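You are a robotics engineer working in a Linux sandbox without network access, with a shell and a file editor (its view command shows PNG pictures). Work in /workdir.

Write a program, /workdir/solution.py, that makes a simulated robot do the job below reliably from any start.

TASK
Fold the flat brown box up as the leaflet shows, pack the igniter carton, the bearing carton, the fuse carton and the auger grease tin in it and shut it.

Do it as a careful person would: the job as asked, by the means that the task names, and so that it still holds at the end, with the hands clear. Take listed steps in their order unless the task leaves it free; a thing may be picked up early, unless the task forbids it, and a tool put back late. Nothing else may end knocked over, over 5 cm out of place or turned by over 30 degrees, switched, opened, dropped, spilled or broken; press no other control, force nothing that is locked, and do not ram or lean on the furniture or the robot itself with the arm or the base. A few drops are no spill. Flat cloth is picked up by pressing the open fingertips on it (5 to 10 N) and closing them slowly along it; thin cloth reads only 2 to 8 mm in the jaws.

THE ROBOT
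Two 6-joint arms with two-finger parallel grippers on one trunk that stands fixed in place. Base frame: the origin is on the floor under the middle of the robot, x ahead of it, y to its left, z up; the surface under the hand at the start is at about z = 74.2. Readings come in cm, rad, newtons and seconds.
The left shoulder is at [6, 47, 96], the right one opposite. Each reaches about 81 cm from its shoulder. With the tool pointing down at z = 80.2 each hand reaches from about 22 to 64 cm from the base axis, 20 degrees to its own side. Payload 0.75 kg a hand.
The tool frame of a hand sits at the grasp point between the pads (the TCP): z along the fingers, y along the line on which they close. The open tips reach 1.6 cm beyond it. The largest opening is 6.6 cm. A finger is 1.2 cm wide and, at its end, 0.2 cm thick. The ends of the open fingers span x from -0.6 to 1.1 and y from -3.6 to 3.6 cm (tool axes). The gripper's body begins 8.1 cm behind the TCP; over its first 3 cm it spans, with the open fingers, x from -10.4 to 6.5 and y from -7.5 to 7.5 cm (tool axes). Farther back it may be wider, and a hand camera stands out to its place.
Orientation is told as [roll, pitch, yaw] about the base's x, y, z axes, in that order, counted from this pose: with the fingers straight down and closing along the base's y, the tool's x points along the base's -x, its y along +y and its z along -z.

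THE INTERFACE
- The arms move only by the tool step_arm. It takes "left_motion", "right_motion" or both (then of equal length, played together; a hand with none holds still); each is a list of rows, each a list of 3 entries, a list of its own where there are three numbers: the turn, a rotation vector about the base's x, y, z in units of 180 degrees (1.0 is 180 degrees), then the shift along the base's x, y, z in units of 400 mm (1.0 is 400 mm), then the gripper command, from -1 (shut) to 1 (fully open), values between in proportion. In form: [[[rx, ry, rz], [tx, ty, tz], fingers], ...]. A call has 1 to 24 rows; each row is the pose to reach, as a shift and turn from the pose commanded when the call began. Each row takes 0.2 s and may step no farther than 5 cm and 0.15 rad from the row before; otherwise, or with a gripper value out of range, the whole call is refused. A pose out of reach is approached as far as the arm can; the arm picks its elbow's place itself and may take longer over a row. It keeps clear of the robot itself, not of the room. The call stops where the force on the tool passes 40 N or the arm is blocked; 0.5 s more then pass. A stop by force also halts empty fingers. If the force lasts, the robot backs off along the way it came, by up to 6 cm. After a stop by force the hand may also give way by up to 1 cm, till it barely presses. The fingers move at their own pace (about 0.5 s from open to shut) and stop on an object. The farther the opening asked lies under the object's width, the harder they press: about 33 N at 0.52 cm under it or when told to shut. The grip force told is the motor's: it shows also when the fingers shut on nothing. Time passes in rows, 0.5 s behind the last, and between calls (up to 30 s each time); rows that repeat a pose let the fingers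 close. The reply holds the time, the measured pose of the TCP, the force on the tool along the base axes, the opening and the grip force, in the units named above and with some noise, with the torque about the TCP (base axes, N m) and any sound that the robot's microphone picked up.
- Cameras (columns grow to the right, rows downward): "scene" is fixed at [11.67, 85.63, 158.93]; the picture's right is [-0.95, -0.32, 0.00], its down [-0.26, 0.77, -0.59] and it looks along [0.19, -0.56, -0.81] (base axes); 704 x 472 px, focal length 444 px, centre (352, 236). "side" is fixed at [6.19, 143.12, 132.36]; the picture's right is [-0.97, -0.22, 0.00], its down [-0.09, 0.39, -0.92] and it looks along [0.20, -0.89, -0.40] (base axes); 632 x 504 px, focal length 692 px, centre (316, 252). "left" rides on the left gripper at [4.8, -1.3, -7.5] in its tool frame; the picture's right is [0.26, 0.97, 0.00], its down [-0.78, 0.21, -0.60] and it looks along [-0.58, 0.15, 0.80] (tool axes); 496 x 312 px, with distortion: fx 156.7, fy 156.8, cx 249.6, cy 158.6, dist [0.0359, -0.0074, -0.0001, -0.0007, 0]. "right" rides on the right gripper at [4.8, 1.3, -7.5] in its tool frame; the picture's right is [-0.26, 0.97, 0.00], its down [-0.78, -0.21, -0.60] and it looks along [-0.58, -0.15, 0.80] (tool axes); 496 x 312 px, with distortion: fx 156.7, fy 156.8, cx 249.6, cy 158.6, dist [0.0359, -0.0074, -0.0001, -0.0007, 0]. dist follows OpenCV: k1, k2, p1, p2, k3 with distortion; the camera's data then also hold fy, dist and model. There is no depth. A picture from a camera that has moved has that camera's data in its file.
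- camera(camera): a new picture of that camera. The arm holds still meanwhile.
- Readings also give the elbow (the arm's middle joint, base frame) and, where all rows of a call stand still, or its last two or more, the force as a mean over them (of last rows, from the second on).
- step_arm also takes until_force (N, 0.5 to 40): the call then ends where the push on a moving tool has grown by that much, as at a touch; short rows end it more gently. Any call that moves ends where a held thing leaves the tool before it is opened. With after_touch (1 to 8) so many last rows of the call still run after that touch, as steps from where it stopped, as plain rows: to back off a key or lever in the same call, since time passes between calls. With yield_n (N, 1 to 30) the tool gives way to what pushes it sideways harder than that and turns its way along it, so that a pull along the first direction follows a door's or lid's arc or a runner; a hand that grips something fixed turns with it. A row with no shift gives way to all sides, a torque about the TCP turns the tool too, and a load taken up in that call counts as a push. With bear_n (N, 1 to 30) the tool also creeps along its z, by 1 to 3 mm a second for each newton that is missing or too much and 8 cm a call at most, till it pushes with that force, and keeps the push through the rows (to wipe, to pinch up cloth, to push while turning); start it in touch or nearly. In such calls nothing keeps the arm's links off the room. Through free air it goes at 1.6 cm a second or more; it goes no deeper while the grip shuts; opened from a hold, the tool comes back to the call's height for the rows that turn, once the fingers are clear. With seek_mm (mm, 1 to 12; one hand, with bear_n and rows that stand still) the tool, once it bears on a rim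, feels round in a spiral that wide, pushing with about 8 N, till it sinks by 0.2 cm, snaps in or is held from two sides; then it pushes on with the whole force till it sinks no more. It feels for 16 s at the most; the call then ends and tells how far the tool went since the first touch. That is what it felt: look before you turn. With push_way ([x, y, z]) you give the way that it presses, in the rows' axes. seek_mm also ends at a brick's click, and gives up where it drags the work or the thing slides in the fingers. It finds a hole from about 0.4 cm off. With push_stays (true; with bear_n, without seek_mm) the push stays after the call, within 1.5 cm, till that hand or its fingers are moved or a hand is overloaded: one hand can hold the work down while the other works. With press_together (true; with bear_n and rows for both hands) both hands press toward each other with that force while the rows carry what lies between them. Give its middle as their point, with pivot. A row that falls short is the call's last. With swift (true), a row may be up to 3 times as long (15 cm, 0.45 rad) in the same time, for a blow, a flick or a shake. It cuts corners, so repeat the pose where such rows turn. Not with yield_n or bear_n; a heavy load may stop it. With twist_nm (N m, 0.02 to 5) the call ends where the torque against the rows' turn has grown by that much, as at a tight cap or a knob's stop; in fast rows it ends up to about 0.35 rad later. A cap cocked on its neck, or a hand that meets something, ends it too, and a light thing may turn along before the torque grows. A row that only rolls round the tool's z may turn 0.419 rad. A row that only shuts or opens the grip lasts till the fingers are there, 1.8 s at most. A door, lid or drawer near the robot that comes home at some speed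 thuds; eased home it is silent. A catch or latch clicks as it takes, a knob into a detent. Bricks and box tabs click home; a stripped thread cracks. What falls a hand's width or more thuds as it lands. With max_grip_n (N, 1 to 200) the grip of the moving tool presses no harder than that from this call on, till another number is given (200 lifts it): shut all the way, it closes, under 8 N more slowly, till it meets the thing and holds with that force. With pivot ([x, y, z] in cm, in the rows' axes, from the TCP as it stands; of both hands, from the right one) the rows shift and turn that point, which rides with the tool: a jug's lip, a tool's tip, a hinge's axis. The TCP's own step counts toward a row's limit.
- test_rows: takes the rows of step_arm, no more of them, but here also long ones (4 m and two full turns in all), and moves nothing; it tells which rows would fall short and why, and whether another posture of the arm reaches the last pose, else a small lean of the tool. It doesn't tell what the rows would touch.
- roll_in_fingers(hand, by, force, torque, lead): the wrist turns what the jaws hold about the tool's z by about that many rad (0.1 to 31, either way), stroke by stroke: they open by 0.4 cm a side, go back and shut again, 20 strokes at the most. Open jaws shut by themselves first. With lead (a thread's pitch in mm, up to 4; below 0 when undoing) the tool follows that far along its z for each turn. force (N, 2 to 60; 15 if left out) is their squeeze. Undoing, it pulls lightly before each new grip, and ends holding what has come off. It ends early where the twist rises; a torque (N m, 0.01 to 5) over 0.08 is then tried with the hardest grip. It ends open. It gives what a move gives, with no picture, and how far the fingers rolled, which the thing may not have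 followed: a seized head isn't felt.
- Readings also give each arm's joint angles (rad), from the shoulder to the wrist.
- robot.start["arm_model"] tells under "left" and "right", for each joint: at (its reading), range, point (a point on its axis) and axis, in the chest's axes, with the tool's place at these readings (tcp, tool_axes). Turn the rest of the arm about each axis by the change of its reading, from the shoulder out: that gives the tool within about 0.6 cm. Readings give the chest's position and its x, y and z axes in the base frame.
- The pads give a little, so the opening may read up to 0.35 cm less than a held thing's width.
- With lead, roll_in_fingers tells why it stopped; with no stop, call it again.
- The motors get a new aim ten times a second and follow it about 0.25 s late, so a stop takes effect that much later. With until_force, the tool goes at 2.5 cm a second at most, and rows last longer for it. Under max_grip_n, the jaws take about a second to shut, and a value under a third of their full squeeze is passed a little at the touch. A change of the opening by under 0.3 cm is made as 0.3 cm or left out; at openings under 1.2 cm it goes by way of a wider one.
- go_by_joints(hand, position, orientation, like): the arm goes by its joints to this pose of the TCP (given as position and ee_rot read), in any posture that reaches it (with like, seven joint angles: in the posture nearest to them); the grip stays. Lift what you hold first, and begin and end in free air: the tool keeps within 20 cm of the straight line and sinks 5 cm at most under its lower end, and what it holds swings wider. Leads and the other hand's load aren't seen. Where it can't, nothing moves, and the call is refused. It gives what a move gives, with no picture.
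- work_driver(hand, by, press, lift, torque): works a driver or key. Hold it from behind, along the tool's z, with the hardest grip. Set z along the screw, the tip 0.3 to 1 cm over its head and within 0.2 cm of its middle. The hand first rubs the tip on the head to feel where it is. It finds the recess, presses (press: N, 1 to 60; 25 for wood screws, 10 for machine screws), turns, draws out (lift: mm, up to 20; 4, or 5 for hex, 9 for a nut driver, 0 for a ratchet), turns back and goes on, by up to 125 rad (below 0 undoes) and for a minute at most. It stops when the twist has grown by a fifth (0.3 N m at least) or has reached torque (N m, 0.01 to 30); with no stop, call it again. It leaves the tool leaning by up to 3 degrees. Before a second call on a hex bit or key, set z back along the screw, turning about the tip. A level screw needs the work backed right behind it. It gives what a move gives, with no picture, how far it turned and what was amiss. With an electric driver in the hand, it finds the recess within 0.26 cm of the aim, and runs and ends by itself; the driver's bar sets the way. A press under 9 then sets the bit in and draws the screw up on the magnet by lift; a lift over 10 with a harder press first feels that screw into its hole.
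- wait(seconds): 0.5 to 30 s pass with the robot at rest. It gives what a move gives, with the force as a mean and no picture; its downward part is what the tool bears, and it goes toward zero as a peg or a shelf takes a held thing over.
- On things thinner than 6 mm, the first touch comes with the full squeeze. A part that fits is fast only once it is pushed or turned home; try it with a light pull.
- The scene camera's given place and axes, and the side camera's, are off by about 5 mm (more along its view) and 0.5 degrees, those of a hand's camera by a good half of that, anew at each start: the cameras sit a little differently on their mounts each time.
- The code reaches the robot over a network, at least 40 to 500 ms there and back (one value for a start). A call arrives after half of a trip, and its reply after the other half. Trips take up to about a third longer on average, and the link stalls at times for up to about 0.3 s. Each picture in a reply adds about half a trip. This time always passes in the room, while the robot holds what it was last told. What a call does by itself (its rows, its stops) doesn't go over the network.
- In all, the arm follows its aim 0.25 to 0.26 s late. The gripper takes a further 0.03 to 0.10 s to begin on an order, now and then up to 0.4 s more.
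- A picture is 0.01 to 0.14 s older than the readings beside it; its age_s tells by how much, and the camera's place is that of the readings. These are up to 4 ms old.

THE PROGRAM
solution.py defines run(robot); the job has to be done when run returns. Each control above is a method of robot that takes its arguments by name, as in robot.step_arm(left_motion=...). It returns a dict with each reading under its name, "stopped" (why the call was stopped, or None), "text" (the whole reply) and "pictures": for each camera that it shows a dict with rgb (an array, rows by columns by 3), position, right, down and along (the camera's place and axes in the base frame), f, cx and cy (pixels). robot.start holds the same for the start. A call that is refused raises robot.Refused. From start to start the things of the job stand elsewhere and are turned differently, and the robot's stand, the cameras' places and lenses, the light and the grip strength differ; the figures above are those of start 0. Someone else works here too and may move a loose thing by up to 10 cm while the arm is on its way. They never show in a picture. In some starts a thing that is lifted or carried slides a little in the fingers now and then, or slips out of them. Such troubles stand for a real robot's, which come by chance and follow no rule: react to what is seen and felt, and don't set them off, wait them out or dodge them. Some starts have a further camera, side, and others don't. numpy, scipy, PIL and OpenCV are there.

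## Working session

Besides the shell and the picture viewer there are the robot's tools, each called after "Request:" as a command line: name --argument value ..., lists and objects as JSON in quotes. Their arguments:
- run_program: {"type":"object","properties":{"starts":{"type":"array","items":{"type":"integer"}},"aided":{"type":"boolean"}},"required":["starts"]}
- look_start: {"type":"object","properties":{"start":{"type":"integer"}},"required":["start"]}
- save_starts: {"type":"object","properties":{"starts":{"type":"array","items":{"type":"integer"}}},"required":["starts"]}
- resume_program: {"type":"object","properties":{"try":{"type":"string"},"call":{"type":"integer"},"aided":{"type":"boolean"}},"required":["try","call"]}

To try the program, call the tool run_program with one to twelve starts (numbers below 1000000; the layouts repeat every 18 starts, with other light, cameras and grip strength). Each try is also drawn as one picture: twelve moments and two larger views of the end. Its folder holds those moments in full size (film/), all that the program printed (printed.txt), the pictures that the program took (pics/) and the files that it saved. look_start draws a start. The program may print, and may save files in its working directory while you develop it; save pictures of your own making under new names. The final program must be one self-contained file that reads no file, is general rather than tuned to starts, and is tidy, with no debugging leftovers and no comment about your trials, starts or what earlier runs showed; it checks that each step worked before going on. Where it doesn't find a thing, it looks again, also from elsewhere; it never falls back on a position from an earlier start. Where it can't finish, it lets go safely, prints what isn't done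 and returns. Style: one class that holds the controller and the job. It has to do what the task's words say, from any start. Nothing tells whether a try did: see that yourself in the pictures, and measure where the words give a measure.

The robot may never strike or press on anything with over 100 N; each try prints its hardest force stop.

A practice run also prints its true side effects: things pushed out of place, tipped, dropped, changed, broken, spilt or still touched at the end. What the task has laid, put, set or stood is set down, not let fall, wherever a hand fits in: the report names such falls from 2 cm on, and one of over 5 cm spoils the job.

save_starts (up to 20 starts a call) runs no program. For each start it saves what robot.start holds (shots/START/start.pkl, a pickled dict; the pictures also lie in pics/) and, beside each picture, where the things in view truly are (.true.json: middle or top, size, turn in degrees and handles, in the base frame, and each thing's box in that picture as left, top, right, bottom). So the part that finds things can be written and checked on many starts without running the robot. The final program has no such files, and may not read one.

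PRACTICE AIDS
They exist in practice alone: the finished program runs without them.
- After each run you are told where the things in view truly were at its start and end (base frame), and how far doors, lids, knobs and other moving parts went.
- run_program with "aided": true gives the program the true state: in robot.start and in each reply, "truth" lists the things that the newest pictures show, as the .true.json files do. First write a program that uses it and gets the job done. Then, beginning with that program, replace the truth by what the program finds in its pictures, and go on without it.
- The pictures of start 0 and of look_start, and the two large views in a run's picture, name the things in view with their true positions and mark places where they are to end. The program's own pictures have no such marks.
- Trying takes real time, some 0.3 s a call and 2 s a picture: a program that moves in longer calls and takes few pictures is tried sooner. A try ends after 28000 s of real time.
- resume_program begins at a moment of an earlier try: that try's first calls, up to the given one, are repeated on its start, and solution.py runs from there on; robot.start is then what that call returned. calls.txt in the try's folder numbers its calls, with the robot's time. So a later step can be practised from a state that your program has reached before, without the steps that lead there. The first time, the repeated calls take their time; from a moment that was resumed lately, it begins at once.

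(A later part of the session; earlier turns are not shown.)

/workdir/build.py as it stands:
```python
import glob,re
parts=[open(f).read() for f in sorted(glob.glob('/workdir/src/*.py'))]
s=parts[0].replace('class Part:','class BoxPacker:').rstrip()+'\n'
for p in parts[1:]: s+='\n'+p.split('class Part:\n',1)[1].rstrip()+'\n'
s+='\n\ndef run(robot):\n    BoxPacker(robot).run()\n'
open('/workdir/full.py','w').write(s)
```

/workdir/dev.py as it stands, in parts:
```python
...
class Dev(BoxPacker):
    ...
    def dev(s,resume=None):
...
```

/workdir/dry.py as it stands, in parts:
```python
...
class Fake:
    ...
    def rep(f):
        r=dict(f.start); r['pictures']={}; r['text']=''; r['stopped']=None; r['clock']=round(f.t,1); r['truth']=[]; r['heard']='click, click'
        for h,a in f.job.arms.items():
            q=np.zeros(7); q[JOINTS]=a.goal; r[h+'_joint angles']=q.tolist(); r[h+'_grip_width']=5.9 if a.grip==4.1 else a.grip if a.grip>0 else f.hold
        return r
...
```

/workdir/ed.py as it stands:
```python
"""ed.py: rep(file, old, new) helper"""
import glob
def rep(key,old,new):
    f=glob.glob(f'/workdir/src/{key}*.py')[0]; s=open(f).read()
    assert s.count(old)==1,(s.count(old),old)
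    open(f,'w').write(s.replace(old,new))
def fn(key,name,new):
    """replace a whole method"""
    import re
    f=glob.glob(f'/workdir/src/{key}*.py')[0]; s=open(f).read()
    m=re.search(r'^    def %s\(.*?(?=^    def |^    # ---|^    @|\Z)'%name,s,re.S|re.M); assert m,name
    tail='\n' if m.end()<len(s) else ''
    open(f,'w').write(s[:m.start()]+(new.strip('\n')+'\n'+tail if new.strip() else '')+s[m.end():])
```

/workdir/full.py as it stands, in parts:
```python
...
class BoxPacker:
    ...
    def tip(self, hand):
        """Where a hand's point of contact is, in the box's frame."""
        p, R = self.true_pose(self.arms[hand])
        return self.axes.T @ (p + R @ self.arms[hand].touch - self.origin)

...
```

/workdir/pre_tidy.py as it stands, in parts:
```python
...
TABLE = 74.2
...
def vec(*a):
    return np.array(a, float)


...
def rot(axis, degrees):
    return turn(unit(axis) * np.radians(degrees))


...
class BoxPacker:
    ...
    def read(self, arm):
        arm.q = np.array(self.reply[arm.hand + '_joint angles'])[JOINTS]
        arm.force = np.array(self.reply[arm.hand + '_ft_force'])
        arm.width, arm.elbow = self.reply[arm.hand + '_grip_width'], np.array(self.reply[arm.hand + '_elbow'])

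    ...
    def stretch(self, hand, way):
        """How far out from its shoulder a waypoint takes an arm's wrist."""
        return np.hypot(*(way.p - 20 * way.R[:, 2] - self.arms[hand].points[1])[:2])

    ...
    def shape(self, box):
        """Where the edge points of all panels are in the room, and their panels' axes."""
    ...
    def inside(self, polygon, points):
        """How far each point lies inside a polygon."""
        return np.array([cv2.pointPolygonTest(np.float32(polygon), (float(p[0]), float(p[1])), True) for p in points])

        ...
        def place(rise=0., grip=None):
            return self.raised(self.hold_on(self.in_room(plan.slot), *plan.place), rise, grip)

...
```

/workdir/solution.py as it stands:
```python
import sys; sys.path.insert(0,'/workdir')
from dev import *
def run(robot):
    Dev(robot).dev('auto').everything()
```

```bash
cd /workdir && cat > e1.py <<'E'
from ed import *
fn('4','station','''
    def station(self, x, y, clearance, stiff=0.4, box=None):
        """A place near x and y that keeps the box off the leaflet; stiff weighs a retreat toward the robot."""
        points = self.shape(np.r_[0, 0, 0, (self.box if box is None else box)[3:]])[0]
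        points = points[(points[:, 0] > 9) & (points[:, 2] < TABLE + 1)][::3]

        def cost(place):
            crowding = clearance + self.inside(self.leaflet, points @ rot(Z, place[2]).T + place).max()
            retreat = x + 0.1 * abs(place[2]) - place[0]
            return 3 * max(0, crowding) + stiff * max(0, retreat) + np.abs(place - (x, y, 0)) @ (0.3, 0.2, 0.06)

        return min((vec(x + dx, y + dy, yaw) for dx in np.arange(-4, 1.3, 0.25) for dy in range(-4, 3, 2)
                    for yaw in range(-6, 13, 2) if dy + yaw / 4 <= 3), key=cost)
''')
E
python3 e1.py; python3 build.py; cp full.py pre_tidy.py; python3 dry.py r126 r150 r12 r3 9 14 7 > /tmp/d3.txt; grep -c "== shut" /tmp/d3.txt; grep "TROUBLE\|START\|leaf -\|stand -" /tmp/d3.txt | cut -c1-200
```

```text
5
START r126
TROUBLE 65 the right hand cannot reach [46.5  1.9 76.1] ['step:1152', 'bs:65', 'break_side:1078', 'shut:1062', 'bear:383', 'move:288'] 
START r150
TROUBLE 159 the right hand cannot reach [46.8  3.1 76.7] ['bend_both:1204', 'bend_ear:1184', 'move:288'] 
START r12
== back_ears calls 249 pics 142 clock 504 r j2<51 j3>58 j5>41 j4<30 j6<46 l j2<43 j3>85 j5>9 j4<67 j6<87 lstand -2.0 bend_ear
== wings calls 342 pics 214 clock 677 r j2<55 j3>54 j5>40 j4<18 j6<68 l j2<35 j3>88 j5>30 j4<76 j6<105 lleaf -0.8 bend_wing
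START r3
== near_side calls 126 pics 64 clock 248 l j2<43 j3>79 j5>16 j4<61 j6<152 r j2<53 j3>72 j5>20 j4<50 j6<63 lleaf -2.0 carry hands 3.0 break_side lstand 0.8 shut rstand 0.6 shut
== front_ears calls 152 pics 88 clock 312 l j2<43 j3>80 j5>23 j4<61 j6<119 r j2<56 j3>58 j5>17 j4<43 j6<72 lleaf -1.6 carry hands 3.2 bend_ear rleaf 0.4 bend_ear rstand -0.1 bend_ear
== fold_front calls 186 pics 105 clock 372 l j2<47 j3>71 j5>28 j4<61 j6<114 r j2<52 j3>63 j5>27 j4<62 j6<59 lleaf -0.8 lift_front hands 2.3 lift_front
START 9
START 14
== near_side calls 135 pics 66 clock 260 l j2<45 j3>76 j5>18 j4<62 j6<160 r j2<54 j3>70 j5>22 j4<45 j6<79 lleaf -0.2 carry hands 2.9 break_side lstand 0.7 shut
START 7
```

```bash
cd /workdir && cat > /tmp/r12.py <<'E'
import sys; sys.argv=['dry.py']+sys.argv[1:]
sys.path.insert(0,'/workdir')
import dev
op=dev.BoxPacker.plan
def plan(s,ways,step,swing):
    try: return op(s,ways,step,swing)
    except dev.Trouble:
        print('box',s.box[:3],s.stations,{h:dev.np.degrees(s.arms[h].goal) for h in ways},[s.tip(h) for h in ways],[s.stretch(h,w[-1]) for h,w in ways.items()]); raise
dev.BoxPacker.plan=plan
exec(open('/workdir/dry.py').read())
E
python3 /tmp/r12.py r126 r150 | grep "^box" | cut -c1-500; cat > /tmp/st.py <<'E'
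import sys; sys.argv=['dry.py']+[str(i) for i in range(18)]
sys.path.insert(0,'/workdir')
import dev
op=dev.BoxPacker.station
def st(s,*a):
    r=op(s,*a); print('  station',a[:2],r); return r
dev.BoxPacker.station=st
exec(open('/workdir/dry.py').read())
E
python3 /tmp/st.py | grep "START\|station" | tr -d '\n' | sed 's/START/\n/g; s/  station//g' | cut -c1-250
```

```text
box [33.   5.3 12. ] {'far': array([33. ,  5.3, 12. ]), 'near': array([40.95,  1.  , 12.  ])} {'left': array([ 40.43,  45.82,  76.69,   2.35,  59.  , 141.15]), 'right': array([ 43.51,  68.18,  35.08,  24.39,  67.08, -65.68])} [array([9.1, 6. , 0.9]), array([ 9.1, -6. ,  0.9])] [np.float64(50.95793120591275), np.float64(59.25858709720558)]
box [36.7  7.  10. ] {'far': array([32.75,  7.3 ,  6.  ]), 'near': array([40.95,  1.  , 12.  ])} {'right': array([ 43.77,  63.2 ,  44.76,  22.88,  60.24, -65.69])} [array([ 6.33, -7.38,  0.8 ])] [np.float64(59.623066121885806)]

 0 (32.5, 7.3) [32.5  7.3  0. ] (39.7, 5) [39.7  5.   0. ] (35.7, 7) [35.7  7.   0. ] (35.7, 1) [35.7  1.   0. ]
 1 (32.5, 7.3) [32.5  7.3  0. ] (39.7, 5) [39.7  5.   0. ] (35.7, 7) [35.7  7.   0. ] (35.7, 1) [35.7  1.   0. ]
 2 (32.5, 7.3) [32.5  7.3  0. ] (39.7, 5) [39.7  5.   0. ] (35.7, 7) [35.7  7.   0. ] (35.7, 1) [35.7  1.   0. ]
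 3 (32.5, 7.3) [30.25  7.3   0.  ] (39.7, 5) [39.7  3.   0. ] (35.7, 7) [35.7  7.   0. ] (35.7, 1) [35.7  1.   0. ]
 4 (32.5, 7.3) [32.5  7.3  0. ] (39.7, 5) [39.7  5.   0. ] (35.7, 7) [35.7  7.   0. ] (35.7, 1) [35.7  1.   0. ]
 5 (32.5, 7.3) [32.5  7.3  0. ] (39.7, 5) [39.7  5.   0. ] (35.7, 7) [35.7  7.   0. ] (35.7, 1) [35.7  1.   0. ]
 6 (32.5, 7.3) [32.5  7.3  0. ] (39.7, 5) [39.7  5.   0. ] (35.7, 7) [35.7  7.   0. ] (35.7, 1) [35.7  1.   0. ]
 7 (32.5, 7.3) [32.5  7.3  0. ] (39.7, 5) [40.45  5.    6.  ] (35.7, 7) [35.7  7.   0. ] (35.7, 1) [35.7  1.   0. ]
 8 (32.5, 7.3) [31.5  7.3  0. ] (39.7, 5) [39.7  5.   0. ] (35.7, 7) [35.7  7.   0. ] (35.7, 1) [35.7  1.   0. ]
 9 (32.5, 7.3) [32.5  7.3  2. ] (39.7, 5) [40.95  1.   12.  ] (35.7, 7) [35.95  7.    2.  ] (35.7, 1) [35.95  1.    2.  ]
 10 (32.5, 7.3) [32.5  7.3  0. ] (39.7, 5) [39.7  5.   0. ] (35.7, 7) [35.7  7.   0. ] (35.7, 1) [35.7  1.   0. ]
 11 (32.5, 7.3) [32.5  7.3  0. ] (39.7, 5) [39.7  5.   0. ] (35.7, 7) [35.7  7.   0. ] (35.7, 1) [35.7  1.   0. ]
 12 (32.5, 7.3) [32.5  7.3  0. ] (39.7, 5) [39.7  5.   0. ] (35.7, 7) [35.7  7.   0. ] (35.7, 1) [35.7  1.   0. ]
 13 (32.5, 7.3) [32.5  7.3  0. ] (39.7, 5) [39.7  5.   0. ] (35.7, 7) [35.7  7.   0. ] (35.7, 1) [35.7  1.   0. ]
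 14 (32.5, 7.3) [31.75  7.3  -2.  ] (39.7, 5) [40.45  3.    6.  ] (35.7, 7) [35.7  7.   0. ] (35.7, 1) [35.7  1.   0. ]
 15 (32.5, 7.3) [32.5  7.3  0. ] (39.7, 5) [39.7  5.   0. ] (35.7, 7) [35.7  7.   0. ] (35.7, 1) [35.7  1.   0. ]
 16 (32.5, 7.3) [32.5  7.3  0. ] (39.7, 5) [39.7  5.   0. ] (35.7, 7) [35.7  7.   0. ] (35.7, 1) [35.7  1.   0. ]
 17 (32.5, 7.3) [32.5  7.3  0. ] (39.7, 5) [39.7  5.   0. ] (35.7, 7) [35.7  7.   0. ] (35.7, 1) [35.7  1.   0. ]
```

```bash
cd /workdir && python3 - <<'E'
from ed import *
rep('4',"if dy + yaw / 4 <= 3)","if dy + yaw / 3 <= 1)")
E
python3 build.py; cp full.py pre_tidy.py; python3 dry.py r126 r150 r12 r3 9 14 7 > /tmp/d3.txt; grep -c "== shut" /tmp/d3.txt; grep "TROUBLE\|START\|leaf -\|stand -" /tmp/d3.txt | cut -c1-200; python3 dry.py 0 3 7 9 14 r5 r25 r94 > /tmp/before.txt
```

```text
5
START r126
TROUBLE 78 the left hand cannot reach [41.4 12.8 77.1] ['step:1152', 'bs:65', 'break_side:1087', 'move:288'] 
START r150
== back_ears calls 237 pics 140 clock 476 r j2<46 j3>70 j5>37 j4<32 j6<41 l j2<47 j3>77 j5>12 j4<59 j6<83 lstand -1.0 bend_ear
== wings calls 330 pics 212 clock 649 r j2<55 j3>54 j5>40 j4<18 j6<68 l j2<35 j3>88 j5>30 j4<76 j6<105 lleaf -0.9 bend_wing
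START r12
START r3
== near_side calls 126 pics 64 clock 248 l j2<43 j3>79 j5>16 j4<61 j6<152 r j2<53 j3>72 j5>20 j4<50 j6<63 lleaf -2.0 carry hands 3.0 break_side lstand 0.8 shut rstand 0.6 shut
== front_ears calls 152 pics 88 clock 312 l j2<43 j3>80 j5>23 j4<61 j6<119 r j2<56 j3>58 j5>17 j4<43 j6<72 lleaf -1.6 carry hands 3.2 bend_ear rleaf 0.4 bend_ear rstand -0.1 bend_ear
== fold_front calls 186 pics 105 clock 372 l j2<47 j3>71 j5>28 j4<61 j6<114 r j2<52 j3>63 j5>27 j4<62 j6<59 lleaf -0.8 lift_front hands 2.3 lift_front
START 9
START 14
== near_side calls 135 pics 66 clock 260 l j2<45 j3>76 j5>18 j4<62 j6<160 r j2<54 j3>70 j5>22 j4<45 j6<79 lleaf -0.2 carry hands 2.9 break_side lstand 0.7 shut
START 7
```

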